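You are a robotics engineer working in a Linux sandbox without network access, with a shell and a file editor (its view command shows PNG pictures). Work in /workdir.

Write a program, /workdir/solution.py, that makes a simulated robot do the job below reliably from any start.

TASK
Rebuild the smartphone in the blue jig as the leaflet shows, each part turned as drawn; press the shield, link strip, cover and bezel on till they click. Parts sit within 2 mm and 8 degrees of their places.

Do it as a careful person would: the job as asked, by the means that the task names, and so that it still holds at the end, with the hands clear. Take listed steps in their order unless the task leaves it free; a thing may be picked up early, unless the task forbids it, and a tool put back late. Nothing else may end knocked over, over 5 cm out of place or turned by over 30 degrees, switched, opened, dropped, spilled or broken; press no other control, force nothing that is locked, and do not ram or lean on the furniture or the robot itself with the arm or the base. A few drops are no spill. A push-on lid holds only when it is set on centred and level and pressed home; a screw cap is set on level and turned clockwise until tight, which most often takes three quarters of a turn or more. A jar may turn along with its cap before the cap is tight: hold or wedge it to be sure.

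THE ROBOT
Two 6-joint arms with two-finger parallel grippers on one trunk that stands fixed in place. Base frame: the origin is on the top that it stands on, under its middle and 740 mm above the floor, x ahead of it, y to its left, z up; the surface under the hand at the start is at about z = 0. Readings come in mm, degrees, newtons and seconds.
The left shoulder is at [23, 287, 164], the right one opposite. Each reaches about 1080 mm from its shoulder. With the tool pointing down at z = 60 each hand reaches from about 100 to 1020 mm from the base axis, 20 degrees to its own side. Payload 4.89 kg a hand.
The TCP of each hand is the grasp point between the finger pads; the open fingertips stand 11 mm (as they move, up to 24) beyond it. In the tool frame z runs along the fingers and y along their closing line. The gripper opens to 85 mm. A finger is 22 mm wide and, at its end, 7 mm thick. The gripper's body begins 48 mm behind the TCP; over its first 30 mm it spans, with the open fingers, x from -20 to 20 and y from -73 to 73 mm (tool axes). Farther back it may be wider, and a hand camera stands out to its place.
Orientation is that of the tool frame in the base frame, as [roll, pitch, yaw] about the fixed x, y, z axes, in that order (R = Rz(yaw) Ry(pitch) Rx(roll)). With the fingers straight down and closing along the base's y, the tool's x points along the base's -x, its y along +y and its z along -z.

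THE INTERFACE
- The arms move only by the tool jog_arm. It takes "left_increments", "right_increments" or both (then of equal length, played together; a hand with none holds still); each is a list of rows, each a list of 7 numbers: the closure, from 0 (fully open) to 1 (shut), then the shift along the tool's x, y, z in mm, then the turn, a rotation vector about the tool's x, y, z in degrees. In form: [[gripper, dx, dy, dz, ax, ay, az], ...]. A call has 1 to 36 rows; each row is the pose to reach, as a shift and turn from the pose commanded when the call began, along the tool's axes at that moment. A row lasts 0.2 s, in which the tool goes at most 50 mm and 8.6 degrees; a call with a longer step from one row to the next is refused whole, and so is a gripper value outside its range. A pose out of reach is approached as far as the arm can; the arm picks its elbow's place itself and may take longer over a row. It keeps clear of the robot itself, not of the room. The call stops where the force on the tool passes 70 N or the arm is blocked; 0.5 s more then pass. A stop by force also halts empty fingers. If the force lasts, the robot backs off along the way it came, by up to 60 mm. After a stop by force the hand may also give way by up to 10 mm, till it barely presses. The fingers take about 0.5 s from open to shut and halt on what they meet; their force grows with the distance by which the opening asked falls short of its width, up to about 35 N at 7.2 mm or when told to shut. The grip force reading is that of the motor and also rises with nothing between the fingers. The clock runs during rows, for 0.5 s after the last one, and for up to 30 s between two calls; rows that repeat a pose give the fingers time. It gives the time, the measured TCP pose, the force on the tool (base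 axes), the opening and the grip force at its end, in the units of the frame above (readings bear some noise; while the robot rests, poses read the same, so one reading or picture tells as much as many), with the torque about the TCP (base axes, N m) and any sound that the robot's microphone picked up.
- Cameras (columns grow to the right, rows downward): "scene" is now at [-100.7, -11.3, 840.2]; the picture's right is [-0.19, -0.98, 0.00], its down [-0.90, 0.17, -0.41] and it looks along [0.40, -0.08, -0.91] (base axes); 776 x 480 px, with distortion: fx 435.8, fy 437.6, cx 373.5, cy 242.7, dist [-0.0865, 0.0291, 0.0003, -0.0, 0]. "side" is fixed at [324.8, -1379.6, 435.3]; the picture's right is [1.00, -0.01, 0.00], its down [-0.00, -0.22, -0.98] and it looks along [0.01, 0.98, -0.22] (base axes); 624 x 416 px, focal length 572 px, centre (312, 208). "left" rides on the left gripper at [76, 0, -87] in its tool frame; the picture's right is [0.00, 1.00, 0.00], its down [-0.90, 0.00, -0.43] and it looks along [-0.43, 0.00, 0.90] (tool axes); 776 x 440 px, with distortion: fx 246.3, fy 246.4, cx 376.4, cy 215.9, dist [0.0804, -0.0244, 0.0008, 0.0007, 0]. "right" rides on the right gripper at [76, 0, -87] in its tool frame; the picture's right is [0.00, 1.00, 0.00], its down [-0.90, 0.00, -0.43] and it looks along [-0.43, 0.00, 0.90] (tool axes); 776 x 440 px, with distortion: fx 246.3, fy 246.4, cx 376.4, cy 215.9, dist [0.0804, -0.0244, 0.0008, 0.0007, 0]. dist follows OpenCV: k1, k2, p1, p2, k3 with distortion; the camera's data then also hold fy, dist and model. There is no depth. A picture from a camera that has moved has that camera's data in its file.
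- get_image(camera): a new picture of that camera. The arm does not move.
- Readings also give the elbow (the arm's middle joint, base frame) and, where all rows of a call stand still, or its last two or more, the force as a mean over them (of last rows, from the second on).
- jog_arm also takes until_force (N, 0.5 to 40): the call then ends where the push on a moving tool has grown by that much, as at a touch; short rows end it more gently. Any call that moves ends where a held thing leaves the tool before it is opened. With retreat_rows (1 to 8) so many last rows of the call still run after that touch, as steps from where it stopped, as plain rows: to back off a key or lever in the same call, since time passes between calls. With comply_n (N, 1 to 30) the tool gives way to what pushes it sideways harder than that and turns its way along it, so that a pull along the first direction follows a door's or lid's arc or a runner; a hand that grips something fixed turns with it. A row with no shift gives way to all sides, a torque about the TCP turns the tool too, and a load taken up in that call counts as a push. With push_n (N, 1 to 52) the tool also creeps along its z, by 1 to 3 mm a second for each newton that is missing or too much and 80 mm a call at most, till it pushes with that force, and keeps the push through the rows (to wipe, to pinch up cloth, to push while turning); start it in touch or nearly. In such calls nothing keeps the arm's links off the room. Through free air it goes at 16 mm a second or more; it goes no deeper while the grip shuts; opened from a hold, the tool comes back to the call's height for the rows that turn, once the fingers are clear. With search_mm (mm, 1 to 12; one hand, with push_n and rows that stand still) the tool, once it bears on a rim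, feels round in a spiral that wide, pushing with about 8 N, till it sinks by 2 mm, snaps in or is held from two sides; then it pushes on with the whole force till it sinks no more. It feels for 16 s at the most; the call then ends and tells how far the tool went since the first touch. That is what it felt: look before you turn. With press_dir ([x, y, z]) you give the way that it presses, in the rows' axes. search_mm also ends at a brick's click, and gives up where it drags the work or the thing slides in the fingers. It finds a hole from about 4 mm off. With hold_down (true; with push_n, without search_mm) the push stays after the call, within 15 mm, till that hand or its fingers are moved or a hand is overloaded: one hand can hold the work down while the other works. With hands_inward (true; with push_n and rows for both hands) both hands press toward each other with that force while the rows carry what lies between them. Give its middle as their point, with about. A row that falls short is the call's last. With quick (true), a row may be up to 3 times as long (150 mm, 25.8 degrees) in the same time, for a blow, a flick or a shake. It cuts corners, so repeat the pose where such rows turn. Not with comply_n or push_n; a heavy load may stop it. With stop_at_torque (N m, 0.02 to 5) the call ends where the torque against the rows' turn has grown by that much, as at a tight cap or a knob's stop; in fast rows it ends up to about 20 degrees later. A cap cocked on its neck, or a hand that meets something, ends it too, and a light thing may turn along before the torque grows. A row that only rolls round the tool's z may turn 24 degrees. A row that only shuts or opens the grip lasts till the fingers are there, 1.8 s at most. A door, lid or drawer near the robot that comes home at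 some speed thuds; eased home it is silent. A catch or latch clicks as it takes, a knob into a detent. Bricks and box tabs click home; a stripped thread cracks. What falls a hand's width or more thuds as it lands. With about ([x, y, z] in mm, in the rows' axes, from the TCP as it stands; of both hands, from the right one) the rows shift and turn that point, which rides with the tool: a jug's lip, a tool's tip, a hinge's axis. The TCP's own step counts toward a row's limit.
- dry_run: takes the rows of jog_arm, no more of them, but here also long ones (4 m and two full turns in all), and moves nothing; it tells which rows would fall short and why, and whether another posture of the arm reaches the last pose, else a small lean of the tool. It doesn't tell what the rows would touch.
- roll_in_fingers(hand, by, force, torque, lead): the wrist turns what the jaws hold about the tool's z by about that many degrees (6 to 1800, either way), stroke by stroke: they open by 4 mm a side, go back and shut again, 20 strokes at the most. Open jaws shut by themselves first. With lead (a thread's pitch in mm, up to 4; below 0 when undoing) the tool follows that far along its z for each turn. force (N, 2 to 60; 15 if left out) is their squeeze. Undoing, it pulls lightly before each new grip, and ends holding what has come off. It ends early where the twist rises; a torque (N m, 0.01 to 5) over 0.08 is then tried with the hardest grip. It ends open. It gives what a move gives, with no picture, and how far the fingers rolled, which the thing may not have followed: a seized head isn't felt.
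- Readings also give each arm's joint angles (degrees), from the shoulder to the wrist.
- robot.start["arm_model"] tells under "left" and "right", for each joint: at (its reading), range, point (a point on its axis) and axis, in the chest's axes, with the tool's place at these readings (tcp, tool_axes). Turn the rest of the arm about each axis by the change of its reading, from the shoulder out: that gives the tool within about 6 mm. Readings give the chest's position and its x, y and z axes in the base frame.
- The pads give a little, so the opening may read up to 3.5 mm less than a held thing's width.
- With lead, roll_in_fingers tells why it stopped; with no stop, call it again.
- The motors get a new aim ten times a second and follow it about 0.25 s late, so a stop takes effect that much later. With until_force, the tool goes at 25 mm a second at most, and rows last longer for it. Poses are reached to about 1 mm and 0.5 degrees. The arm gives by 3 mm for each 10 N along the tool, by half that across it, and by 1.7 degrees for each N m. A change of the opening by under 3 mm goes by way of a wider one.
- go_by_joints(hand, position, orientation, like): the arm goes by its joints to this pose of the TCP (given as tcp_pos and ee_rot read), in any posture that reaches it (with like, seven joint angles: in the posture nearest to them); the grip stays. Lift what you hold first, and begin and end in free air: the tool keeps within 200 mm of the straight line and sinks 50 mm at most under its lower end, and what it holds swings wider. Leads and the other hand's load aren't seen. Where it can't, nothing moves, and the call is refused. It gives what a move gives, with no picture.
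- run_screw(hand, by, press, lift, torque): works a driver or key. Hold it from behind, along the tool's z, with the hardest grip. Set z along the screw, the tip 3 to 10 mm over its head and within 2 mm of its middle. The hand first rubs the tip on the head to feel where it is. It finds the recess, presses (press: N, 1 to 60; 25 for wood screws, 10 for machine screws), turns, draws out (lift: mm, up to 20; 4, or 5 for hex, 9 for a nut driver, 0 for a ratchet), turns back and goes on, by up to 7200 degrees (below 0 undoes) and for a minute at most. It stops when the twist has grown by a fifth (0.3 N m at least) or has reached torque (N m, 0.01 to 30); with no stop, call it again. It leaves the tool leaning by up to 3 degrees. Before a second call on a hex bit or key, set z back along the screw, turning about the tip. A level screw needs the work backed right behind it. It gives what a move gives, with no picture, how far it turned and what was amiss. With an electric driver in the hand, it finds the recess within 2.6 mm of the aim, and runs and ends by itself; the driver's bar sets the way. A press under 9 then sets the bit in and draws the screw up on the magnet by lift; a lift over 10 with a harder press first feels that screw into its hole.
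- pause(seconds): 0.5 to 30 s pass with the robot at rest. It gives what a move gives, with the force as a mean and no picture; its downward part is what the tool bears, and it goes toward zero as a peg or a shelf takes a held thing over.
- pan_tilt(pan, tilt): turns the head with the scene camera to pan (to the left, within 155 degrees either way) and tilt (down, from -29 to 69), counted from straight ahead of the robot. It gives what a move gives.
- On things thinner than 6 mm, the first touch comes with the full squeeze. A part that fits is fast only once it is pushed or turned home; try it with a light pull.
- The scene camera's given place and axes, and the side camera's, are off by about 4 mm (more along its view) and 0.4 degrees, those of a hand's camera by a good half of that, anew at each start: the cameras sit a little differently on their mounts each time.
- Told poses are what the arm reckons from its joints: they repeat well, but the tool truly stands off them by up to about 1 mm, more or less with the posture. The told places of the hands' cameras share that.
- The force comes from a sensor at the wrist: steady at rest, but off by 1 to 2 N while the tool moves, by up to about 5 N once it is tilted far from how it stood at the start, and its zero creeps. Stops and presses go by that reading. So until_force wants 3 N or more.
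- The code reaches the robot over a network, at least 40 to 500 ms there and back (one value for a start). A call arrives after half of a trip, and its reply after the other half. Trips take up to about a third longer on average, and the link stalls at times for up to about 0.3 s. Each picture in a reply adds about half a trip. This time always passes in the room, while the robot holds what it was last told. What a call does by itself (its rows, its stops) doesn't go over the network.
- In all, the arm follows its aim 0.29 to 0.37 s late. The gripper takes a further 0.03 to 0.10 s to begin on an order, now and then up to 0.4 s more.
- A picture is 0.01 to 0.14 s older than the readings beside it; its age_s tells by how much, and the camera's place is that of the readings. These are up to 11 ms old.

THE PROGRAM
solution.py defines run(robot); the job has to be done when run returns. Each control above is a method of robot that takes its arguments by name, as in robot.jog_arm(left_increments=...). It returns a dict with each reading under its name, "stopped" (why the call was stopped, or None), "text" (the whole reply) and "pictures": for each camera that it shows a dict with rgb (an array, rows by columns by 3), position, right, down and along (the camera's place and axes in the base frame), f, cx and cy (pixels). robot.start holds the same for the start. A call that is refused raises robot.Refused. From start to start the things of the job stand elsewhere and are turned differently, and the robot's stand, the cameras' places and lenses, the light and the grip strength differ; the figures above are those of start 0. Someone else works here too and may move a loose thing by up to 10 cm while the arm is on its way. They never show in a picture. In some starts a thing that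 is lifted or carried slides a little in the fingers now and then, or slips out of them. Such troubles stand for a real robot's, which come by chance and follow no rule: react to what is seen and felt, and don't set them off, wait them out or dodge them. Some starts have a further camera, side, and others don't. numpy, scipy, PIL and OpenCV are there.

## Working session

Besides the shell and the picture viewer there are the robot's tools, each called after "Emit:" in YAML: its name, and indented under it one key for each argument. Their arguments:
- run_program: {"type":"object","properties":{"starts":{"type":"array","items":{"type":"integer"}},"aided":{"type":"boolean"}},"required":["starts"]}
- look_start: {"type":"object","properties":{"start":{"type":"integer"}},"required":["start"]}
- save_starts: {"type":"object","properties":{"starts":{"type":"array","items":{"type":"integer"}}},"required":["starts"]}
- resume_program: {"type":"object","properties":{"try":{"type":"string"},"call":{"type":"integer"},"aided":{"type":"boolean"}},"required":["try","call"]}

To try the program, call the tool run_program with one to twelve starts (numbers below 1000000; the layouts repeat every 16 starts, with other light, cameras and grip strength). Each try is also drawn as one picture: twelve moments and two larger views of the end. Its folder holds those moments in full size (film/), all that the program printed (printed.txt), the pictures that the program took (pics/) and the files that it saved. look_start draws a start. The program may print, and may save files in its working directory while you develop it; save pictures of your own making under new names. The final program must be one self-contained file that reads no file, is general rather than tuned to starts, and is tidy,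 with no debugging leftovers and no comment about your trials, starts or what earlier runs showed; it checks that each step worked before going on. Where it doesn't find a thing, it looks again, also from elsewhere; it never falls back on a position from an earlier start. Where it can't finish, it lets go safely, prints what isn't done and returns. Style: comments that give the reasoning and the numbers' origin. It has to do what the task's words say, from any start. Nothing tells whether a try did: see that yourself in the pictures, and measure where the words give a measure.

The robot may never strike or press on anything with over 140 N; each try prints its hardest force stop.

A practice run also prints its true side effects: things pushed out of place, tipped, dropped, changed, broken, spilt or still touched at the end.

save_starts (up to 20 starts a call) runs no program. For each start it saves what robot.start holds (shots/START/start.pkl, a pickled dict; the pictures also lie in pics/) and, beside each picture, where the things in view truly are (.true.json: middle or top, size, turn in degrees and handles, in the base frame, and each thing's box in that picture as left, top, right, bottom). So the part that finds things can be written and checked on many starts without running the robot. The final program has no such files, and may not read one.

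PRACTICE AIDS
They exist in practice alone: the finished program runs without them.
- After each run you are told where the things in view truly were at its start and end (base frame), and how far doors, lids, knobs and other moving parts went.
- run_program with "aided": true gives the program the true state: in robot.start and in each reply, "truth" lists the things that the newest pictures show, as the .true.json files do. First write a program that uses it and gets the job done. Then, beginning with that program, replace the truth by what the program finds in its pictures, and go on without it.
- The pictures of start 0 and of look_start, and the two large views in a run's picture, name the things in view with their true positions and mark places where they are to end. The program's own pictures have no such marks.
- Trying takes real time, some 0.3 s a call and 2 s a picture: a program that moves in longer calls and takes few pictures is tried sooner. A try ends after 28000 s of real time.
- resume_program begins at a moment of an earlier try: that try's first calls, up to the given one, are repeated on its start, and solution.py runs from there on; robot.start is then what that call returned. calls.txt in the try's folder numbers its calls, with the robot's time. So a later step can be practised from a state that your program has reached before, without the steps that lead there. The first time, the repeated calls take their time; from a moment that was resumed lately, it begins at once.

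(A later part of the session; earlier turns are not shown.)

```bash
cd /workdir && cat src/c_fit.py src/d_arm.py
```

```text
# A model is a list of convex faces (corners, colour), each painted over the ones before it.

def block(u, v, w, h, z0, z1, colour, r=0.0):
    """A w x h block round (u, v) from height z0 to z1 with corner radius r; z0 = z1 is a print."""
    t = np.radians(np.arange(0, 91, 15 if 2 * r >= min(w, h) else 30) if r else [0])
    q = np.column_stack([w / 2 - r + r * np.cos(t), h / 2 - r + r * np.sin(t)])
    ring = np.vstack([q, (q * [-1, 1])[::-1], -q, (q * [1, -1])[::-1]]) + [u, v]
    top, foot = (np.column_stack([ring, np.full(len(ring), z)]) for z in (z1, z0))
    flanks = [(np.vstack([top, foot]), 0.6 * np.array(colour))] if z1 != z0 else []
    return flanks + [(top, np.array(colour, float))]


def disc(u, v, d, z0, z1, colour):
    return block(u, v, d, d, z0, z1, colour, d / 2)


def inside(corners, xy):
    """How far each of the points xy lies inside the corners' hull."""
    hull = cv2.convexHull(corners.astype(np.float32))[:, 0]
    edge = np.roll(hull, -1, 0) - hull
    length = norm(edge, axis=1)
    real = length > 1e-2
    normal = edge[real, ::-1] * np.float32([-1, 1]) / length[real, None]
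    return (normal @ xy.T - (normal * hull[real]).sum(1)[:, None]).min(0)


def shares(faces, T, f, xy, blur):
    """Each face's share of each pixel (row 0: the background); T is the model's pose in the camera."""
    W = np.zeros((len(faces) + 1, len(xy)), np.float32)
    W[0] = 1
    x, y = np.ascontiguousarray(xy.T)
    for k in range(len(faces), 0, -1):
        c = apply(T, faces[k - 1][0])
        c = (f * c[:, :2] / c[:, 2:]).astype(np.float32)
        lo, hi = c.min(0) - 4 * blur, c.max(0) + 4 * blur
        near = np.flatnonzero((x > lo[0]) & (x < hi[0]) & (y > lo[1]) & (y < hi[1]))
        W[k, near] = np.maximum(W[0, near] - ndtr(inside(c, xy[near]) / -blur), 0)
        W[0, near] -= W[k, near]
    return W


class Patch:
    """The piece of a picture round a model, with the colours that the model's faces have in it.

    Metal changes its colour with the angle and the light differs from day to day, so the colours
    are taken from the picture, and only the edges between them decide the pose."""

    def __init__(self, view, faces, T, blur, inner=False):
        self.view, self.blur = view, blur
        uv = view.pixel(apply(view.T @ T, np.vstack([face[0] for face in faces])))
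        uv = uv[uv[:, 0] > -1e3]
        size = view.rgb.shape[1::-1]
        lo = np.clip(uv.min(0, initial=1e4) - 6 - 3 * blur, 0, size).astype(int)
        hi = np.clip(uv.max(0, initial=0) + 7 + 3 * blur, 0, size).astype(int)
        self.seen = (hi - lo >= 12).all()
        if not self.seen:
            return
        window = np.s_[lo[1]:hi[1], lo[0]:hi[0]]
        rgb = view.rgb[window].astype(np.float32)
        if blur > LENS_BLUR:
            rgb = cv2.GaussianBlur(rgb, (0, 0), np.sqrt(blur ** 2 - LENS_BLUR ** 2))
        self.shape, rgb, xy = rgb.shape, rgb.reshape(-1, 3), view.ideal[window].reshape(-1, 2)
        W = shares(faces, T, view.f, xy, blur)
        free = view.unhidden(xy)
        A = (W * free).astype(float)
        self.colours = np.linalg.solve(A @ A.T + 0.3 * np.eye(len(A)), A @ rgb + 0.3 * rgb.mean(0))
        self.areas = A.sum(1)
        rest = rgb - W.T @ self.colours
        edge = (W.max(0) < 0.995) & free & (W[0] < (0.05 if inner else 2))
        self.seen = edge.sum() > 30
        # Shadows and sheen: each face's colour follows its own plain pixels nearby.
        self.local = np.repeat(self.colours[:, None].astype(np.float32), edge.sum(), 1)
        for k, plain in enumerate(A > 0.98):
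            if plain.sum() > 20:
                sums = np.column_stack([rest * plain[:, None], plain]).astype(np.float32)
                sums = cv2.GaussianBlur(sums.reshape(*self.shape[:2], 4), (0, 0), 2.0).reshape(-1, 4)[edge]
                self.local[k] += sums[:, :3] / (sums[:, 3:] + 0.003)
        self.xy, self.rgb, self.edge = xy[edge], rgb[edge], edge
        self.drawn = np.einsum("kn,knc->nc", W[:, edge], self.local)

    def draw(self, faces, T):
        return np.einsum("kn,knc->nc", shares(faces, T, self.view.f, self.xy, self.blur), self.local)


LENS_BLUR = 0.8  # px, the width of a sharp edge in the hands' pictures


def fit(views, model, spread, blurs=(2.0, 1.6, 1.2, 1.0, 0.8, 0.8, 0.8), inner=False):
    """Gauss-Newton fit of a drawn model to pictures, from blurred to sharp.

    model(x) gives the faces and their pose in each view's camera; x starts at zero and is
    expected within `spread` of it (0 holds it). With `inner`, the sharp rounds leave out the
    model's outline, which ribs and neighbours disturb. Returns x and the last patches."""
    x, step, free = np.zeros(len(spread)), 0.05, np.flatnonzero(spread)
    for blur in blurs:
        faces, poses = model(x)
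        moved = [model(x + step * e) for e in np.eye(len(x))[free]]
        H = np.diag((20 / np.array(spread, float)[free]) ** 2)  # 20: a pixel's scatter in grey levels
        g = -H @ x[free]
        patches = [Patch(view, faces, T, blur, inner and blur < 1.3) for view, T in zip(views, poses)]
        for k, patch in enumerate(patches):
            if patch.seen:
                rest = patch.rgb - patch.drawn
                J = np.array([patch.draw(m[0], m[1][k]) - patch.drawn for m in moved], float) / step
                miss = norm(rest, axis=1)
                weight = 1 / (1 + (miss / max(2.5 * np.median(miss), 8)) ** 2)
                H += np.einsum("inc,jnc,n->ij", J, J, weight)
                g += np.einsum("inc,nc,n->i", J, rest, weight)
        x[free] += np.linalg.solve(H, g)
    return x, [patch for patch in patches if patch.seen]


def refine(views, faces, G, spread, **options):
    """The pose near G at which the faces best match the views; spread: 3 shifts, 3 turns."""
    x, _ = fit(views, lambda x: (faces, [inv(view.T) @ G @ pose(x[:3], x[3:]) for view in views]), spread, **options)
    return G @ pose(x[:3], x[3:])


class Trouble(Exception):
    """A step did not work."""


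class NotThere(Trouble):
    """What was looked for is not where it seemed to be."""


# Fingertips beyond the TCP against the opening, measured by touching the table.
TIP_REACH = ((0, 8.9, 17.5, 25.7, 34.3, 47.2, 59.1, 72.3, 85.1), (23.9, 24.3, 24.2, 23.85, 23.0, 21.4, 19.15, 15.6, 11.0))


HIGH = 430  # well over the leaflet, the tallest thing on the table (265)


def tip(width):
    return float(np.interp(width, *TIP_REACH))


class Arm:
    def __init__(self, robot, side):
        self.robot, self.side = robot, side
        self.axis = np.array(robot.start["arm_model"][side]["point"][0][:2])
        self.grip, self.heard, self.source = 0.0, [], None
        self.read(robot.start)
        self.aim = self.T.copy()
        self.mount = inv(self.T) @ told_pose(robot.start["pictures"][side])

    def read(self, reply):
        self.reply = reply
        self.T = pose(reply[self.side + "_tcp_pos"])
        self.T[:3, :3] = Rotation.from_euler("xyz", reply[self.side + "_ee_rot"], degrees=True).as_matrix()
        self.force = np.array(reply[self.side + "_force"], float)
        self.width = reply[self.side + "_width"]
        watch(self, reply)
        for line in reply.get("text", "").splitlines():
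            if line.startswith("heard:"):
                self.heard += line[6:].replace(",", " ").split()
                note("   HEARD", line, reply["t"], self.force)

    def rows(self, poses):
        rows, last = [], np.zeros(3)
        for S in inv(self.aim) @ np.array(poses):
            turn = turn_of(S)
            if norm(turn - last) > 270:  # past half a turn the rotation vector would jump to its far end
                turn *= 1 - 360 / norm(turn)
            rows.append([float(v) for v in (self.grip, *S[:3, 3], *turn)])
            last = turn
        return {self.side + "_increments": rows}

    def play(self, poses, **options):
        """Run through the poses, one a row; returns why it stopped, if it did."""
        for k in range(0, len(poses), 36):
            self.read(self.robot.jog_arm(**self.rows(poses[k:k + 36]), **options))
            self.aim = poses[k:k + 36][-1]
            if self.reply["stopped"]:
                self.aim = self.T.copy()
                return self.reply["stopped"]
        return None

    def line(self, A, B, step=40.0):
        turn = turn_of(inv(A) @ B)
        n = int(max(1, np.ceil(norm(B[:3, 3] - A[:3, 3]) / step), np.ceil(norm(turn) / 8)))
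        return [shifted(A @ pose(turn=turn * k / n), (B[:3, 3] - A[:3, 3]) * k / n) for k in range(1, n + 1)]

    def swing(self, A, B, step=40.0):
        """From A to B. The wrist turns the way that keeps it within half a turn of the arm's own
        direction, and a long swing goes round the arm's base, which a straight line would cut."""
        def polar(T):
            d = T[:2, 3] - self.axis
            bearing = np.degrees(np.arctan2(d[1], d[0]))
            lean = turn_of(inv(down(0, 0, 0, heading_of(T))) @ T)
            return np.array([norm(d), bearing, T[2, 3], bearing + wrap(heading_of(T) - bearing), *lean])
        a, b = polar(A), polar(B)
        length = norm([b[0] - a[0], max(a[0], b[0]) * np.radians(b[1] - a[1]), b[2] - a[2]])
        n = int(max(1, np.ceil(length / step), np.ceil((abs(b[3] - a[3]) + norm(b[4:] - a[4:])) / 8)))
        poses = []
        for k in range(1, n + 1):
            r, bearing, z, heading, *lean = a + (b - a) * k / n
            xy = self.round_base(r, bearing) if abs(b[1] - a[1]) > 75 else A[:2, 3] + (B - A)[:2, 3] * k / n
            poses.append(down(*xy, z, heading) @ pose(turn=lean))
        return poses

    def round_base(self, r, bearing):
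        return self.axis + r * np.array([np.cos(np.radians(bearing)), np.sin(np.radians(bearing))])

    def route(self, T, over):
        """Up to the height `over`, across, and down to T."""
        A, B = at_height(self.aim, max(over, self.aim[2, 3])), at_height(T, max(over, T[2, 3]))
        poses = self.line(self.aim, A) if A[2, 3] > self.aim[2, 3] + 0.5 else []
        poses += self.swing(A, B)
        return poses + self.line(poses[-1], T) + [T] * 2

    def reaches(self, T, over):
        poses = self.route(T, over)
        return "fall short" not in self.robot.dry_run(**self.rows(poses[::-1 - len(poses) // 36][::-1]))["text"]

    def go(self, T, over=0.0):
        self.follow(self.route(T, over))

    def follow(self, poses):
        """Run through the poses in free air, and see that the tool got to the last."""
        T, stopped = poses[-1], self.play(poses)
        if not stopped and 1.5 < norm(self.T[:3, 3] - T[:3, 3]) < 10:
            note("   DRIFT", self.T[:3, 3] - T[:3, 3])
            self.settle(T)
        if stopped or norm(self.T[:3, 3] - T[:3, 3]) > 3:
            self.aim = self.T.copy()
            raise Trouble(f"the {self.side} hand did not get to {T[:3, 3].round()}: {stopped}")

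    def lift(self, T):
        """Rise to T from a touch."""
        above = at_height(self.aim, T[2, 3])
        self.play(self.line(self.aim, above) + self.line(above, T))
        self.settle(T)

    def settle(self, T):
        """Rows count from the robot's own aim, which is not told and which stops and presses
        change by a bit. A move by the joints is the one call that sets it outright."""
        self.read(self.robot.go_by_joints(
            hand=self.side, position=T[:3, 3].tolist(), like=self.reply[self.side + "_joint angles"],
            orientation=Rotation.from_matrix(T[:3, :3]).as_euler("xyz", degrees=True).tolist()))
        self.aim = T.copy()

    def trim(self, goal, point, near=0.45):
        """Bring `point` (tool frame) to where it is when the tool stands at `goal`.

        The arm moves in steps of 1 mm and 0.5 degrees, and each step of 1 mm scatters by 0.2 mm.
        So it bobs until chance leaves it near, and leans to cover the rest: 0.2 mm a step."""
        def miss():
            return apply(goal, point) - apply(self.T, point)
        for _ in range(12):
            if np.abs(miss()).max() <= near:
                break
            self.play([raised(goal, 1.5)] * 2 + [goal] * 3)
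        for _ in range(2):
            lever = self.T[:3, :3] @ point
            lean = np.degrees(np.cross(lever, miss() * [1, 1, 0]) / (lever @ lever))
            lean = np.clip(lean, -1.5, 1.5)
            lean[2] = wrap(yaw_of(goal) - yaw_of(self.T))
            if np.abs(lean).max() < 0.3:
                break
            self.play([pose(self.T[:3, 3]) @ pose(turn=lean) @ pose(-self.T[:3, 3]) @ self.T] * 3)
        return miss()

    def set_opening(self, width):
        """The opening that the next rows ask for."""
        self.grip = float(np.clip(1 - width / 85, 0, 1))

    def open_to(self, width):
        self.set_opening(width)
        self.play([self.aim] * 3)

    def touch(self, depth, force=3.0, step=0.7):
        """Go down by at most `depth`; True at a touch."""
        return self.creep(raised(self.aim, -depth), force, step)

    def creep(self, T, force, step):
        """Go straight to T unless something is felt on the way; True if it is."""
        return bool(self.play(self.line(self.aim, T, step), until_force=force))

    def look(self):
        reply = self.robot.get_image(camera=self.side)
        view = View(reply["pictures"][self.side], self.T.copy(), self.mount)
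        w = self.width / 2
        for s in (1, -1):
            finger = [(-0.3, tip(self.width) + 0.5), (8, tip(self.width) + 0.5), (-0.3, -22), (22, -22)]
            links = [(w - 6, -22), (w + 22, -22), (10, -70), (75, -70)]
            view.hidden.append(apply(self.T, [(x, s * (w + y), z) for x in (-12, 12) for y, z in finger]))
            view.hidden.append(apply(self.T, [(x, s * y, z) for x in (-20, 20) for y, z in links]))
        view.hidden.append(apply(self.T, [(x, y, z) for x in (-38, 38) for y in (-40, 40) for z in (-70, -50)]))
        keep(view, reply)
        return view

    def stand(self, bearing, over):
        """Go high up to the given bearing from the arm's base, counted outward from straight ahead."""
        bearing *= 1 if self.side == "left" else -1
        self.go(down(*self.round_base(420, bearing), HIGH, bearing), over)

    def withdraw(self):
        """Up to over the jig, which keeps the arm in front of the leaflet and well within its reach."""
        self.stand(-55, min(self.aim[2, 3] + 90, HIGH))

    def park(self):
        self.stand(150, HIGH)
```

```bash
cd /workdir && cat src/e_parts.py src/f_find.py src/f_grip.py
```

```text
BLACK, STEEL, GOLD, GREEN = (58, 60, 60), (190, 195, 192), (198, 172, 95), (62, 104, 75)
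BLUE, LENS, ORANGE, RED = (55, 90, 147), (35, 57, 89), (185, 118, 58), (160, 62, 62)
YELLOW, WHITE, GREY, TEAL = (203, 180, 65), (204, 204, 193), (80, 84, 84), (40, 108, 102)
WOOD, MAT, JIG_BLUE = (145, 118, 82), (125, 134, 135), (35, 65, 115)


def prints(z, colour, w, h, *places):
    return [face for u, v in places or [(0, 0)] for face in block(u, v, w, h, z, z, colour)]


def dots(z, colour, d, *places):
    return [face for u, v in places or [(0, 0)] for face in disc(u, v, d, z, z, colour)]


class Part:
    def __init__(self, name, faces, seat, across, width, tips, at=(0, 0), period=360):
        self.name, self.faces, self.seat, self.period = name, faces, flat(*seat), period
        corners = np.vstack([face[0] for face in faces])
        self.lo, self.hi = corners.min(0), corners.max(0)
        self.radius = norm(self.hi[:2])
        self.across, self.width, self.tips, self.at = across, width, tips, at
        self.shoulder = faces[0][0][:, 2].max()

    def box(self, margin=0):
        return np.array([(u, v, z) for z in (self.hi[2] + margin, 0) for u in (self.lo[0] - margin, self.hi[0] + margin)
                         for v in (self.lo[1] - margin, self.hi[1] + margin)])

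    def turned_near(self, G, yaw):
        """Of the poses in which the part looks as it does at G, the one turned nearest to `yaw`."""
        return G @ flat(yaw=yaw + wrap(yaw_of(G) - yaw, self.period) - yaw_of(G))

    def bodies(self, G):
        return [apply(G, corners) for corners, _ in self.faces]

    def covers(self, G, H):
        """Whether the part at G lies over or right beside the place H."""
        return inside(apply(G, self.box(5))[:, :2], H[None, :2, 3])[0] > 0

    def errors(self, off):
        """How far each corner is moved by `off`; the first four are the upper ones."""
        return apply(off, self.box()) - self.box()

    def grasp(self):
        """The tool's pose in the part's frame when it grips."""
        return down(*self.at, self.tips + tip(self.width), 90 if self.across == "u" else 0)


PADS = prints(0.1, BLACK, 33, 37, (-5.55, -11.5)) + prints(0.3, ORANGE, 18, 28, (15, 32.1))
JIG = prints(0, JIG_BLUE, 96, 160) + prints(0, (130, 130, 125), 60, 132) + PADS
RIBS_ALONG = ((-26.9, 32, 46), (-14.9, -63, -50), (-14.9, -48.6, -37), (-11.75, 32, 46), (-10.8, 38.5, 63.3),
              (-8.45, 13.5, 37), (2.2, 38.5, 63.3), (4, 52, 63.3), (16.9, -48.8, 12), (26.1, 52, 63.3))
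RIBS_ACROSS = ((-49.55, -14.3, 27), (-48.95, -27, -15.6), (-35.9, -27, 16.3), (12.8, -27, 27), (31.6, -26.5, -12),
               (37.85, -10, 1.5), (46.8, -26.5, -12), (50.85, -10, 27), (51.75, 4.5, 25.5))
FRAME = (block(0, 0, 60, 132, 0, 0, STEEL, 3) + PADS
         + [block(u, (a + b) / 2, 0.7, b - a, 0, 1.8, GREY)[0] for u, a, b in RIBS_ALONG]
         + [block((a + b) / 2, v, b - a, 0.7, 0, 1.8, GREY)[0] for v, a, b in RIBS_ACROSS]
         + prints(3.5, STEEL, 18.4, 17.1, (-18.2, 22.3))
         + block(-28.8, 0, 2.4, 129, 0, 3, STEEL) + block(28.8, 0, 2.4, 129, 0, 3, STEEL)
         + block(0, -64.8, 57, 2.4, 0, 3, STEEL) + block(0, 64.8, 57, 2.4, 0, 3, STEEL))

CHARGING = Part("charging board",
                block(0, 0, 40.5, 12, 0, 2, GREEN) + block(-6.7, -2, 8.1, 7.4, 2, 3.8, STEEL)
                + prints(2.6, GOLD, 6.3, 3.3, (15.05, 0.1)),
                (6.55, -56.7, 0.45), "v", 12.4, -1.0)
LOGIC = Part("logic board",
             block(5.4, 0, 23.5, 36, 0, 1.9, GREEN)[:1] + block(0, -6.55, 34.3, 22.9, 0, 1.9, GREEN)
             + prints(1.9, GREEN, 23.5, 36, (5.4, 0)) + block(5.1, 11.2, 10.9, 10, 1.9, 3.2, BLACK)
             + prints(2.5, GOLD, 6.4, 3.35, (11.8, -13.15)) + block(-5.2, -7.1, 18.3, 14.3, 1.9, 3.75, GOLD)
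             + prints(3.8, BLACK, 10.9, 10.9, (-5.2, -7.1)),
             (9.75, 31.85, 0.6), "v", 35.8, -1.0, (4, 0))
LARGE = Part("large camera",
             block(0, 0, 14.8, 14.8, 0, 3.9, STEEL) + disc(0, 0, 11.1, 3.9, 5.2, BLACK) + dots(5.4, LENS, 7.2)
             + dots(5.7, BLACK, 2.7),
             (-19.35, 55.35, 0.7), "u", 15, 0.3, period=90)
SMALL = Part("small camera",
             block(0, 0, 13, 13, 0, 3.9, BLACK) + disc(0, 0, 9.5, 3.9, 5.2, BLACK) + dots(5.4, LENS, 5.9)
             + dots(5.7, BLACK, 2.4),
             (-19.35, 39.2, 0.95), "u", 13, 0.3, period=90)
EARPIECE = Part("earpiece",
                block(0, 0, 19.8, 9.7, 0, 4.2, BLACK) + prints(4.4, STEEL, 13.35, 7.3)
                + prints(4.4, GOLD, 1.9, 6.3, (-8.2, 0), (8.2, 0)),
                (15.05, 57.8, 0.55), "v", 10, 0.6, period=180)
SELFIE = Part("selfie camera", block(0, 0, 11, 11, 0, 3.8, ORANGE) + prints(4.1, STEEL, 7, 7),
              (-4.3, 57.35, 0.9), "v", 11, 0.3, (3, 0), 90)
FLASH = Part("flash", block(0, 0, 11, 11, 0, 3.85, WHITE) + dots(4.25, YELLOW, 6.4),
             (-4.3, 44.35, 0.8), "v", 11, 0.3, (3, 0), 90)
MOTOR = Part("vibration motor", disc(0, 0, 10.8, 0, 3.6, STEEL) + dots(4.15, BLUE, 8.55),
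             (-21.4, -42.4, 0.75), "u", 11, 0.3, period=1)
SOCKET = Part("headphone socket", block(0, 0, 11, 12.4, 0, 4.1, BLUE) + prints(4.5, GOLD, 9, 3, (0, 4.2)),
              (-21.4, -56.45, 0.65), "u", 11, 0.5)
SPEAKER = Part("loudspeaker",
               block(0, 0, 29.7, 11.6, 0, 4.3, BLACK) + prints(4.6, STEEL, 16, 8.7)
               + dots(4.6, RED, 4.1, (-11.35, 0), (11.35, 0)),
               (1, -42.4, 0.55), "v", 11.7, 0.6, period=180)
BATTERY = Part("battery",
               block(0, 0, 42.7, 46.4, 0, 4.2, BLACK) + prints(4.5, YELLOW, 40.6, 5.85, (0, 19.35))
               + prints(4.5, ORANGE, 10.6, 8.85, (10.95, 17.85)),
               (-5.55, -11.55, 0.7), "u", 43, 0.6)
STRIP = Part("link strip",
             block(0, 0, 8.1, 76, 1.4, 2, ORANGE) + block(0, 37.75, 7.9, 5.9, 1.4, 2.1, STEEL)
             + block(0, -37.75, 7.9, 5.9, 1.4, 2.1, STEEL),
             (21.55, -18.95, 2.8), "u", 8, -2.5, period=180)
SHIELD = Part("steel shield",
              block(0, 0, 22, 18, 1, 2.3, STEEL)
              + dots(2.35, BLACK, 0.8, *[(u, v) for u in (-7, 0, 7) for v in (-4.95, 4.95)]),
              (4.55, 24.75, 3), "u", 22, -0.7, period=180)
COVER = Part("back cover", block(0, 0, 59.7, 131.8, 0, 3.6, TEAL, 3) + prints(3.8, GREY, 25.2, 27.7, (-12.8, 47.3)),
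             (0, 0, 3.45), "u", 60, 0.2)
BEZEL = Part("camera bezel",
             block(0, 0, 29.8, 32.4, 2, 3.4, BLACK, 2) + dots(4.05, STEEL, 11.85, (-6.55, 7.7))
             + dots(4.05, LENS, 10.1, (-6.55, 7.7)) + dots(4.05, STEEL, 10.2, (-6.55, -8.25))
             + dots(4.05, LENS, 8.5, (-6.55, -8.25)) + prints(4.05, YELLOW, 4.2, 13.1, (8.35, -3.3)),
             (-12.8, 47.3, 6.6), "u", 30, 0.5)
TRAY = Part("SIM tray",
            block(0.4, 0, 21, 14.4, 0, 1.4, GREY) + prints(1.7, GOLD, 12.4, 8.85, (1.85, 0))
            + block(-9.9, 0, 1.7, 16.1, -0.5, 2.3, RED),
            (-21, 22.1, 0.2), "v", 16.4, -1.0, (-13, 0))
PARTS = [CHARGING, LOGIC, SMALL, LARGE, EARPIECE, SELFIE, FLASH, SOCKET, MOTOR, SPEAKER, BATTERY, SHIELD, STRIP,
         COVER, BEZEL, TRAY]
CLICKS = {SHIELD: (4.55, 24.75, 5.4, 0), STRIP: (23.3, -19, 5.2, 90), COVER: (0, 0, 7.1, 0), BEZEL: (-12.8, 47.3, 10.1, 0)}


TINTS = np.float32([[0.58, 1.41, 0.82], [0.58, 0, -1.63], [0.58, -1.41, 0.82]])  # grey, and the two hues doubled


class Plan:
    """The level z round the point `middle` as the views show it, at `step` mm a pixel (rows: base x)."""

    def __init__(self, views, middle, z, size, step):
        self.step, self.z = step, z
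        self.corner = np.subtract(middle, np.divide(size, 2))
        xy = self.corner + step * np.mgrid[:round(size[0] / step), :round(size[1] / step)].transpose(1, 2, 0)
        points = np.dstack([xy, np.full(xy.shape[:2], z)])
        total, weights = np.zeros(points.shape), np.zeros(xy.shape[:2])
        for view in views:
            rgb, shown = view.colours(points)
            weight = shown * norm(points - view.T[:3, 3], axis=2) ** -3
            total, weights = total + rgb * weight[..., None], weights + weight
        self.known = weights > 0
        self.rgb = (total / np.where(self.known, weights, 1)[..., None]).astype(np.float32)
        self.rgb[~self.known] = np.median(self.rgb[self.known], 0) if self.known.any() else 0

    def grey_patch(self, body):
        """The rectangle round the grey patch that `body` roughly covers, as its pose, width and length."""
        xy = self.corner + self.step * np.argwhere(np.ones_like(self.known))
        depth, rgb = inside(body[:, :2], xy), self.rgb.reshape(-1, 3)
        ratio = np.log((rgb + 1) / np.median(rgb[depth > 10], 0))
        grey = (depth > -30) & (np.ptp(ratio, axis=1) < 0.17) & (np.abs(ratio).max(1) < 0.5)
        grey = cv2.morphologyEx(grey.reshape(self.known.shape).astype(np.uint8), cv2.MORPH_OPEN, np.ones((4, 4), np.uint8))
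        _, labels, stats, _ = cv2.connectedComponentsWithStats(grey)
        middle, (w, h), yaw = cv2.minAreaRect(xy[labels.ravel() == 1 + np.argmax(stats[1:, 4])].astype(np.float32))
        return flat(*middle, self.z, yaw + 90 * (w > h)), min(w, h), max(w, h)

    def matches(self, faces, ground, period=360, count=1, detail=14, rim=5, start=0):
        """The best places of a model that lies on the colour `ground`, as (likeness, pose).

        The likeness is a correlation, 1 at best, so brightness and colour cast matter little.
        The model is compared at about `detail` pixels a side, with `rim` pixels of ground round it."""
        corners = np.vstack([face[0][:, :2] for face in faces])
        step = max(self.step, np.sqrt(np.ptp(corners, axis=0).prod()) / detail)
        reach = norm(corners, axis=1).max() / step
        image = cv2.resize(self.rgb, None, fx=self.step / step, fy=self.step / step, interpolation=cv2.INTER_AREA)
        image = cv2.GaussianBlur(image, (0, 0), 0.7) @ TINTS
        image = np.dstack([image, (image ** 2).sum(2)])
        best, turned = np.full(image.shape[:2], -1.0), np.zeros(image.shape[:2])
        for yaw in start + np.linspace(0, period, int(np.radians(period) * reach / 2.5) + 1, endpoint=False):
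            shape, mask = stencil(faces, ground, yaw, step, rim)
            sums = cv2.filter2D(image, -1, mask)
            spread = sums[..., 3] - (sums[..., :3] ** 2).sum(2) / mask.sum() + mask.sum() * 15 ** 2  # 15: mere grain
            score = sum(cv2.filter2D(image[..., c], -1, shape[..., c]) for c in range(3)) / np.sqrt(spread)
            turned[score > best], best = yaw, np.maximum(score, best)
        xy = self.corner + step * np.indices(best.shape).transpose(1, 2, 0) + (step - self.step) / 2
        found = []
        for _ in range(count):
            i, j = np.unravel_index(np.argmax(best), best.shape)
            found.append((best[i, j], flat(*xy[i, j], self.z, turned[i, j])))
            cv2.circle(best, (j, i), int(reach) + 2, -1, -1)
        return found


def stencil(faces, ground, yaw, step, rim):
    """A model drawn from above on its shadow, less its mean and of length 1; and its mask."""
    outlines = [apply(flat(yaw=yaw), face[0])[:, 1::-1] / step for face in faces]
    half = np.ceil(np.abs(np.vstack(outlines)).max(0)).astype(int) + rim
    hulls = [cv2.convexHull(np.round(4 * (outline + half) + 1.5).astype(np.int32)) for outline in outlines]
    body = np.zeros(4 * (2 * half[::-1] + 1), np.float32)
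    for hull in hulls:
        cv2.fillConvexPoly(body, hull, 1)
    rgb = np.float32(ground) * (1 - 0.6 * cv2.GaussianBlur(body, (0, 0), 12 / step))[..., None]
    for hull, face in zip(hulls, faces):
        cv2.fillConvexPoly(rgb, hull, face[1].tolist())
    mask = cv2.dilate(body, cv2.getStructuringElement(cv2.MORPH_ELLIPSE, (8 * rim + 1, 8 * rim + 1)))
    rgb, mask = (cv2.resize(a, None, fx=0.25, fy=0.25, interpolation=cv2.INTER_AREA) for a in (rgb, mask))
    shape = cv2.GaussianBlur(rgb, (0, 0), 0.9) @ TINTS
    shape -= (shape * mask[..., None]).sum((0, 1)) / mask.sum()
    return shape * mask[..., None] / np.sqrt((shape ** 2 * mask[..., None]).sum()), mask


def changes(before, after, middle, z, size, known):
    """Where two views from one place differ, outside the body `known`: the middles, biggest change first."""
    a, b = (Plan([view], middle, z, size, 1) for view in (before, after))
    both = a.known & b.known
    gain = a.rgb[both].mean(0) / b.rgb[both].mean(0)
    change = norm(cv2.GaussianBlur((a.rgb - gain * b.rgb) * both[..., None], (0, 0), 2), axis=2)
    eye = before.T[:3, 3]
    shade = eye + (known - eye) * (z - eye[2]) / (known[:, 2:] - eye[2])
    cv2.fillConvexPoly(change, cv2.convexHull((shade[:, :2] - a.corner)[:, ::-1].astype(np.int32)), 0)
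    level = max(4 * np.median(change[both]), 0.25 * change.max())
    mask = cv2.morphologyEx((change > level).astype(np.uint8), cv2.MORPH_CLOSE, np.ones((9, 9), np.uint8))
    count, labels, _, middles = cv2.connectedComponentsWithStats(mask)
    sums = np.bincount(labels.ravel(), change.ravel() ** 2)
    order = [k for k in np.argsort(-sums) if k > 0][:3]
    note(" changes", round(float(np.median(change[both])), 1), round(float(change.max()), 1), [((a.corner + middles[k][::-1]).round().tolist(), round(sums[k])) for k in order])
    return [flat(*(a.corner + middles[k][::-1]), z) for k in order if sums[k] > 0.1 * sums[order[0]]]


# Heights from the frame's floor.
TABLE, MAT_TOP, PLATE, POST, RIM = -23, -18, -17, -9.5, 3.5


def slab(T, w, h, z):
    return apply(T, block(0, 0, w, h, z, z, GREY)[0][0])


def jig_bodies(F):
    """The table, the jig's base plate and four corner stops, and the frame."""
    stops = [slab(F @ flat(a * u, b * v), w, h, RIM) for a in (-1, 1) for b in (-1, 1)
             for u, v, w, h in ((33.5, 62.5, 7, 21), (26.5, 69.5, 21, 7))]
    return [slab(F, 3000, 3000, TABLE), slab(F, 96, 160, PLATE)] + stops + [apply(F, face[0]) for face in FRAME]


def headroom(bodies, points, margin):
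    """How high each of the points is over the bodies, each widened by `margin`."""
    ground, xy = np.full(points.shape[:-1], -np.inf).ravel(), points.reshape(-1, 3)[:, :2]
    lo, hi = xy.min(0) - margin, xy.max(0) + margin
    for body in bodies:
        if (body[:, :2].max(0) > lo).all() and (body[:, :2].min(0) < hi).all():
            under = inside(body[:, :2], xy) > -margin
            ground[under] = np.maximum(ground[under], body[:, 2].max())
    return points[..., 2] - ground.reshape(points.shape[:-1])


def finger_points(width, gap):
    """Points on the fingers' ends and backs while they close from `gap` a side to `width`."""
    section = [(y, 0) for y in np.linspace(0.5, gap + 7, 5)] + [(gap + 7 + h / 3, h) for h in (7, 14, 21)]
    return np.array([(x, s * (width / 2 + y), tip(width) - h) for x in np.linspace(-11, 11, 9) for y, h in section
                     for s in (1, -1)])


class Grip:
    """A way to hold a part: its pose in the tool's frame, and the opening."""

    def __init__(self, part, held, width, usual):
        self.part, self.held, self.width, self.usual = part, held, width, usual

    def points(self):
        """The fingers' ends and the part's corners, in the tool's frame."""
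        return np.vstack([finger_points(self.width, 1.5), apply(self.held, self.part.box())])


def ways_to_grip(part, G, bodies):
    """The grips for a part that lies anyhow at G, the best first, and each with a name for its like.

    A grip is the better the more of the part's side the fingers cover without meeting anything,
    and the less it differs from the part's usual one."""
    ways = []
    lowest = apply(G, part.box())[:, 2].min()
    if lowest > bodies[0][0, 2] + 10:
        lowest -= 3  # it is up on something, and the fingers may reach under its level
    for turn in range(0, 360, 30 if part is MOTOR else 90):
        S = part.grasp() @ flat(yaw=turn)
        length, width = np.abs(S[:2, :2].T) @ (part.hi - part.lo)[:2]
        if turn % 180 and part is not MOTOR:
            S[:2, 3] = 0
        else:
            width = part.width
        if width > 78:
            continue
        slides = [x for x in range(-80, 81, 2) if abs((S @ pose((x, 0, 0)))[:2, 3] @ S[:2, 0]) < length / 2 + 5]
        slope = np.degrees(np.arcsin((G @ S)[2, 0]))
        for lean in (0, -slope) if abs(slope) > 8 else (0,):
            tools = [at_height(S @ pose((x, 0, 0)), 0) @ pose(turn=(0, lean, 0)) @ pose((0, 0, -tip(width))) for x in slides]
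            points = np.array([apply(G @ T, finger_points(width, 3)) for T in tools])
            room = [np.minimum(headroom(bodies, points, margin), points[..., 2] - lowest).min(1) for margin in (0, 1.5)]
            for x, T, tips in zip(slides, tools, np.maximum(-np.transpose(room), min(part.tips, 0))):
                merit = np.clip(part.shoulder - tips, -1, 3).mean() - 0.06 * abs(x) - 0.01 * abs(lean) - 0.2 * (turn > 0)
                if part.shoulder - tips[0] > 0.5:
                    grip = Grip(part, inv(raised(T, tips[0])), width, turn == 0 and x == 0 and lean == 0)
                    ways.append((merit, (turn % 180, round(T[:2, 3].sum() / 6)), grip))
    return [way[1:] for way in sorted(ways, key=lambda way: -way[0])]
```

```bash
cd /workdir && cat src/g_work.py
```

```text
TRAVEL = 66  # TCP height for travel: the fingertips pass 19 mm over the frame's floor
EDGE = np.array([11, 0, tip(0)])  # the shut fingers' edge on the camera's side
CHECK_POSES = [down(u, 35, 42, 90) for u in (-90, 90)]  # each shows the whole phone, 72 degrees apart


def spot(plans, part, rivals=()):
    """The part's pose, in the one of the plans that shows it best."""
    def best(p, plan):
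        return plan.matches(p.faces, np.median(plan.rgb, (0, 1)), p.period, detail=20, rim=3)[0]
    (likeness, H), plan = max(((best(part, plan), plan) for plan in plans), key=lambda found: found[0][0])
    note(" spot", round(likeness, 2), six(H)[[0, 1, 2, 5]])
    if likeness < 0.5:
        raise NotThere("it is not to be seen there")
    if likeness < 0.8:
        for rival in rivals:
            if rival is not part and 0.5 < rival.radius / part.radius < 2:
                other, R = best(rival, plan)
                if other > likeness and norm(R[:2, 3] - H[:2, 3]) < max(part.radius, rival.radius):
                    raise NotThere(f"what lies there looks more like the {rival.name}")
    return raised(H, -part.hi[2])


def crossing(views, points):
    """Where the rays from two views' cameras through the points meet, and by how much they miss."""
    a, b = (view.T[:3, 3] for view in views)
    p, q = points[0] - a, points[1] - b
    s, t = np.linalg.lstsq(np.column_stack([p, -q]), b - a, rcond=None)[0]
    return a + s * p, norm(a + s * p - b - t * q)


class Hand(Arm):
    """An arm at work on the phone; `frame` is the frame's floor as this arm reckons it."""

    def calibrate(self, F):
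        """Feel the height of the frame's floor, then fit the frame and the camera's mount to
        seven views. Half a turn of the wrist tells a shifted camera from a shifted frame, and
        the views from the sides tell a turned camera from a shifted one."""
        self.set_opening(85)
        self.go(F @ down(0, 30, 110, 90), 400)
        likeness, F = Plan([self.look()], F[:2, 3], F[2, 3], (240, 240), 1).matches(JIG, WOOD, detail=60)[0]
        note("jig", likeness, six(F))
        if likeness < 0.4:
            raise NotThere("the jig is not there")
        self.set_opening(0)
        above = F @ down(-5.5, -11.5, 42, 90)
        self.go(raised(above, -8), TRAVEL)
        if not self.touch(20):
            raise Trouble("the frame's floor was not felt")
        F = at_height(F, self.T[2, 3] - tip(0) - 0.1)
        self.lift(above)
        views = []
        for u, v, heading in ((-90, 35, 90), (0, 35, 90), (90, 35, 90), (65, 0, 0), (0, 0, 0), (-65, 0, 180), (0, 0, 180)):
            self.set_opening(0 if heading == 90 else 85)
            self.go(F @ down(u, v, 42, heading))
            views.append(self.look())
        for faces, blurs in ((PADS, (6, 5, 4, 3, 2, 1.5)), (FRAME, (1.2, 1, 0.8, 0.8))):
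            def model(x):
                return faces, [inv(view.tool @ self.mount @ pose(x[:3], x[3:6])) @ F @ flat(x[6], x[7], 0, x[8])
                               for view in views]
            x, _ = fit(views, model, [3, 3, 3, 0.5, 0.5, 0.5, 5, 5, 5], blurs)
            self.mount, F = self.mount @ pose(x[:3], x[3:6]), F @ flat(x[6], x[7], 0, x[8])
        self.frame = F
        for view in views:
            view.T = view.tool @ self.mount
        scatter = max(norm(refine([view], FRAME, F, [2, 2, 0, 0, 0, 2], blurs=(1.5, 1))[:3, 3] - F[:3, 3]) for view in views)
        note("scatter", scatter)
        if scatter > 1:
            raise NotThere("the views of the frame do not agree")
        note("mount", six(self.mount).round(3).tolist(), "frame", six(F).round(3).tolist())

    def clear_of_leaflet(self, T, G):
        """The leaflet stands behind the jig and the mats and leans back; hand and camera stay in front of both."""
        limit = max(self.frame[0, 3] + 60, G[0, 3] + 25)
        return T[0, 3] < limit and (T @ self.mount)[0, 3] < limit + 35

    def viewpoints(self, part, G, heading, sides=(0,)):
        """Poses from which the camera looks straight down on the part and from so far to its sides;
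        None if the arm reaches none."""
        for turn in (0, 90, -90, 180):
            over = down(*G[:2, 3], TRAVEL + part.radius / 2, heading + turn)
            poses = [over @ pose((part.radius / 2 - 70, side, 0)) for side in sides]
            if all(self.clear_of_leaflet(T, G) and self.reaches(T, TRAVEL) for T in poses):
                return poses
        return None

    def overlook(self, part, G):
        """A view of the whole way from G to the phone, for comparing with later. The camera is 300
        over the table and sees 85 back from its place, and much farther ahead and to the sides."""
        u, v, _ = apply(inv(self.frame), G[:3, 3])
        self.set_opening(85)
        for nearer in (0, 50, 100):
            T = self.frame @ down(u / 2, min(v - part.radius + nearer, -80) + 125, 195, 90)
            if self.reaches(T, TRAVEL):
                break
        self.go(T, TRAVEL)
        return self.look()

    def measure(self, part, G, top, rivals):
        """The pose of a part on its post, from a view straight down and a slanted one from over its grasp."""
        def plans(view, G):
            return [Plan([view], G[:2, 3], G[2, 3] + part.hi[2], [2 * part.radius + 40] * 2, 0.7)]
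        self.set_opening(part.width + 24)
        self.go(top, TRAVEL)
        views = [self.look()]
        A = part.turned_near(spot(plans(views[0], G), part, rivals), yaw_of(G))
        self.go(at_height(A @ part.grasp(), TRAVEL))
        views.append(self.look())
        B = spot(plans(views[1], A), part)
        middle, miss = crossing(views, [apply(T, (0, 0, part.hi[2])) for T in (A, B)])
        if miss > 4 or abs(middle[2] - part.hi[2] - G[2, 3]) > 6:
            raise NotThere("it is not on its post")
        H = flat(*middle[:2], middle[2] - part.hi[2], yaw_of(A))
        H = refine(views, part.faces, H, [3, 3, 3, 0, 0, 5 * (part.period > 1)], blurs=(4, 3, 2, 1.5, 1, 0.8, 0.8))
        note(part.name, "at", six(H)[[0, 1, 2, 5]], "rough", middle[2] - part.hi[2], miss, true(views[1], part))
        if abs(H[2, 3] - G[2, 3]) > 1.5:
            raise NotThere("it is not on its post")
        return at_height(H, G[2, 3])

    def examine(self, part, G, poses, rivals):
        """The pose of a part that lies anyhow near G. The views, laid over each other, agree only
        at its true level; from there a fit finds its tilt too."""
        self.set_opening(85)
        views = []
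        for T in poses:
            self.go(T, TRAVEL)
            views.append(self.look())
        note(" truly", true(views[-1], part))
        phone = apply(self.frame, block(0, 0, 60, 132, -2, RIM, GREY)[0][0])
        beside = [view.without([phone]) for view in views]
        H = spot([Plan(views if z > -3 else beside, G[:2, 3], self.frame[2, 3] + z, [3 * part.radius + 36] * 2, 0.7)
                  for z in range(TABLE + 2, 16, 3)], part, rivals)
        views = views if H[2, 3] + part.hi[2] > self.frame[2, 3] - 3 else beside
        blurs = np.geomspace(max(3, part.radius / 8), 0.8, 8)
        for inner in (False, True):
            H = refine(views, part.faces, H, [3, 3, 3, 15, 15, 8 * (part.period > 1)], blurs=blurs[4 * inner:], inner=inner)
        note(part.name, "found at", six(H), "tilt", np.degrees(np.arccos(H[2, 2])))
        if np.ptp(apply(H, part.box())[:4, 2]) < 1.3:  # no more tilt than the fit's own scatter
            H = flat(*H[:3, 3], yaw_of(H))
        return part.turned_near(H, yaw_of(G))

    def slip(self, grip):
        """How far the held part lies from its place in the grip, along the tool's y and z."""
        def model(x):
            return grip.part.faces, [inv(self.mount) @ pose((0, x[0], x[1])) @ grip.held]
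        return fit([self.look()], model, [1, 2], inner=True)[0]

    def check_grip(self, grip):
        if abs(self.width - grip.width) > 1.3:
            raise Trouble("it is not in the fingers")

    def reach_down(self, grip, G, beyond=0.0):
        """Bring the open fingers round the part at G, feeling the way; True if they got deep enough."""
        T = G @ inv(grip.held)
        near = T @ pose((0, 0, -7))
        self.set_opening(grip.width + 6)
        self.go(raised(near, 20 * (beyond > 0)), TRAVEL)
        if self.play(self.line(self.aim, near, 4) + self.line(near, T @ pose((0, 0, beyond)), 1.4), until_force=4):
            note("   TOUCHED", (inv(T) @ self.T)[2, 3], self.force)
        return apply(inv(G) @ self.T, (0, 0, tip(grip.width)))[2] < grip.part.shoulder - 0.5

    def close_on(self, grip, G):
        """Shut the fingers on the part at G, and note where it then lies in them."""
        self.open_to(grip.width - 2.5)
        self.check_grip(grip)
        self.source = self.aim
        off = (inv(self.T) @ G - grip.held)[:3, 3]
        note(" grip", self.width, grip.width, self.force, "off", off)
        grip.held = shifted(grip.held, off * (1, 0, 1))  # the pads centre and square it
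        grip.seen_at = self.slip(grip)
        return grip

    def take(self, part, G, on_post):
        """Grip the part at G; returns the grip."""
        if on_post:
            grip = Grip(part, inv(part.grasp()), part.width, True)
            if self.reach_down(grip, G):
                return self.close_on(grip, G)
            self.rise()
        tried, seat = set(), self.frame @ part.seat
        for kind, grip in ways_to_grip(part, G, self.bodies):
            ends = [(H @ inv(grip.held), H) for H in (G, seat)]
            if kind not in tried and all(self.clear_of_leaflet(T, H) and self.reaches(T, TRAVEL) for T, H in ends):
                note(" way", kind, six(inv(grip.held))[:3] - (0, 0, tip(grip.width)), grip.usual, grip.width)
                if self.reach_down(grip, G, 0.7):
                    return self.close_on(grip, G)
                self.rise()
                tried.add(kind)
                if len(tried) == 4:
                    break
        raise Trouble("the fingers find no room round it")

    def carry(self, grip, G):
        """Bring the part to G, 4 mm over whatever is near, so that a fall would be short."""
        def skimming(T):
            points = apply(T, grip.points())
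            room = min(headroom(self.bodies, points, 45).min() - 4, points[:, 2].min() - self.frame[2, 3])
            return raised(T, -room)
        T = G @ inv(grip.held)
        up, across = skimming(self.aim), [skimming(S) for S in self.swing(self.aim, T, 30)]
        self.follow(drop(self, grip, self.line(self.aim, up) + [up] + across + self.line(across[-1], T) + [T] * 2))
        self.check_grip(grip)
        slid = self.slip(grip) - grip.seen_at
        note(" in hand", grip.seen_at, slid, self.width, true(VIEWS[-1], grip.part), six(self.T @ grip.held)[[0, 1, 2, 5]])
        if slid[1] > 1.0:
            note("   SLID")
            grip.held = shifted(grip.held, (0, 0, slid[1]))

    def release(self, grip):
        self.check_grip(grip)
        self.heard.clear()
        self.open_to(grip.width + 3)
        self.source = None
        self.play(self.line(self.aim, raised(self.aim, 12)))

    def place(self, grip):
        """Let the part drop into its pocket from as low as the fingers get: no finger fits in beside it."""
        def lowest():
            T = self.frame @ raised(grip.part.seat, 1.5) @ inv(grip.held)
            fingers = apply(T, finger_points(grip.width, 1.5))
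            room = min(headroom(self.bodies, fingers, 0).min(), fingers[:, 2].min() - self.frame[2, 3] - RIM)
            return raised(T, max(0, 0.3 - room))
        self.carry(grip, raised(lowest(), 5) @ grip.held)
        T = lowest()
        T = spoil(self, grip.part, T)
        self.lift(T)
        self.trim(T, grip.held[:3, 3], 0.55)
        note(" release at", six(inv(self.frame @ grip.part.seat) @ self.T @ grip.held), self.force)
        self.release(grip)

    def put_down(self, grip, G):
        self.carry(grip, raised(G, 5))
        self.touch(5, 4, 1.4)
        self.release(grip)

    def inspect(self, part, fitted=None):
        """Where the part lies against its seat. A push may have shifted the frame in the jig: given
        the parts fitted so far, the frame is first measured anew by what they leave uncovered."""
        views = []
        self.set_opening(0)
        for T in CHECK_POSES:
            self.go(self.frame @ T, TRAVEL)
            views.append(self.look())
        if fitted is not None and COVER not in fitted + [part]:
            covered = [apply(self.frame @ p.seat, p.box(1)) for p in fitted + [part]]
            F = refine([view.without(covered) for view in views], FRAME, self.frame, [0.5, 0.5, 0, 0, 0, 0.5], blurs=(1, 0.8, 0.8))
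            note(" frame moved", six(inv(self.frame) @ F)[[0, 1, 5]])
            self.frame = F
        seat = self.frame @ part.seat
        off = inv(seat) @ refine(views, part.faces, seat, [2, 2, 2, 4, 4 * (part is not STRIP), 4], inner=True)
        note(" lies", six(off), "rise", part.errors(off)[:4, 2], true(views[0], part))
        return off

    def bear_on(self, T, point):
        """Bring the shut fingers down to a touch near T; returns the way back. `point` is what touches."""
        self.set_opening(0)
        above = self.frame @ at_height(down(*apply(inv(self.frame) @ T, point), heading_of(inv(self.frame) @ T)), 45)
        self.go(above, TRAVEL)
        self.play(self.line(above, raised(T, 8)) + [raised(T, 3.5)] * 3)
        if not self.touch(8):
            self.lift(above)
            raise Trouble("nothing was felt where it should lie")
        return above

    def nudge(self, part, off):
        """Drag a part that rests on a rib into its pocket with the fingers' edge."""
        reach = np.maximum(part.hi[:2] - (9, 6), 0)
        spots = np.array([(a * reach[0], b * reach[1], 0) for a in (-1, 1) for b in (-1, 1)])
        rises = part.errors(off)[:4, 2]
        uphill = np.array([rises @ (-1, -1, 1, 1), rises @ (-1, 1, -1, 1), 0]) / 2
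        ways = (spots - apply(off, spots)) * (1, 1, 0) - 0.5 * uphill
        k = np.argmax(norm(ways, axis=1))
        point = apply(part.seat @ off, spots[k] + (0, 0, part.hi[2]))
        T = self.frame @ down(0, 0, 0, 90) @ pose(turn=(0, -20, 0))
        above = self.bear_on(shifted(T, apply(self.frame, point) - apply(T, EDGE)), EDGE)
        a = apply(inv(self.frame) @ self.T, EDGE)
        way = self.frame[:3, :3] @ ways[k] * (min(norm(ways[k]), 2) + 1.5) / norm(ways[k])
        end = shifted(self.aim, way)
        self.play([self.aim] * 4 + self.line(self.aim, end, 0.5) + [end] * 3, push_n=6, press_dir=(-self.aim[2, :3]).tolist())
        note(" NUDGED", spots[k], ways[k], "from", a, "to", apply(inv(self.frame) @ self.T, EDGE), self.force)
        self.lift(above)

    def click(self, part):
        """Press the part with the flat of the shut fingers; True once it has clicked."""
        u, v, home, heading = CLICKS[part]
        above = self.bear_on(self.frame @ down(u, v, home + 1 + tip(0), heading), (0, 0, tip(0)))

        def height():
            return self.T[2, 3] - tip(0) - self.frame[2, 3] - home
        note(" touch", height(), self.heard)
        for force in (6, 9, 12):
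            if "snap" not in self.heard:
                self.play([self.aim] * 6, push_n=force)
                note(" press", force, height(), self.heard)
        clicked = self.heard[-1:] == ["snap"] or height() < -0.1
        self.lift(above)
        return clicked

    def seat(self, part, fitted):
        """See that the part which was let go is home, and help it there."""
        for attempt in range(6):
            off = self.inspect(part, fitted if attempt else None)
            if norm(off[:2, 3]) > 4.5:
                break
            if part in CLICKS:
                if np.abs(part.errors(off))[4:, :2].max() < 2 and self.click(part):
                    return
            elif np.abs(part.errors(off))[:4, 2].max() < 0.95:
                return
            self.nudge(part, off)
        raise Trouble("it does not sit in its place")

    def slide_in(self, grip):
        """Put the SIM tray's nose into the slot, let go, and push the tray home from behind."""
        def nose_at(u, dv=0, dz=0):
            return self.frame @ flat(u - 11, TRAY.seat[1, 3] + dv, TRAY.seat[2, 3] + dz)
        self.carry(grip, nose_at(-35, 0, 3))
        held = grip.held
        for dv, dz in ((0, 0), (0, 0.6), (0, -0.6), (-0.8, 0), (0.8, 0), (0, 1.2), (0, -1.2)):
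            before, inside_slot = (nose_at(u, dv, dz) @ inv(held) for u in (-33, -19))
            self.lift(before)
            self.trim(before, held[:3, 3])
            self.play(self.line(self.aim, inside_slot, 0.7) + [inside_slot] * 2, until_force=4)
            self.check_grip(grip)
            nose = apply(inv(self.frame) @ self.T @ held, (11, 0, 0))
            note(" nose", dv, dz, nose, self.force)
            if nose[0] > -23:
                break
            self.play(self.line(self.aim, shifted(self.aim, self.frame[:3, 0] * (-33 - nose[0])), 2))
        else:
            raise Trouble("it does not go into its slot")
        self.open_to(TRAY.width + 6)
        self.source = None
        behind, home = (self.frame @ down(u, TRAY.seat[1, 3], tip(0) - 2, 0) for u in (-58, -40))
        self.lift(behind)
        self.open_to(0)
        self.play(self.line(behind, home, 0.7), until_force=5)
        note(" pushed", apply(inv(self.frame) @ self.T, (-11, 0, tip(0))), self.force)
        self.play(self.line(self.aim, behind, 4))
        self.rise()
        self.go(self.frame @ down(-30, 95, 40, 90), TRAVEL)
        cap = self.frame @ TRAY.seat @ flat(-9.9, 0, 2.3)
        plan = Plan([self.look()], cap[:2, 3], cap[2, 3], (40, 40), 0.25)
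        red = np.argwhere(plan.rgb[..., 0] > 1.5 * plan.rgb[..., 1:].max(2)) * plan.step + plan.corner
        note(" cap", len(red) * plan.step ** 2, red.mean(0) - cap[:2, 3])
        if len(red) * plan.step ** 2 < 4 or norm(red.mean(0) - cap[:2, 3]) > 1.5:
            raise Trouble("its red cap is not at the frame's wall")

    def rise(self):
        self.lift(down(*self.aim[:2, 3], max(self.aim[2, 3], TRAVEL), heading_of(self.aim)))

    def let_go(self):
        """Open the hand and rise; a part that it still holds goes back to where it was taken."""
        if self.source is not None:
            self.rise()
            if self.width > 85 * (1 - self.grip) + 1:
                self.go(raised(self.source, 7), TRAVEL)
                self.touch(6.5, 4, 1.4)
        self.source = None
        self.open_to(self.width + 6)
        self.rise()
```

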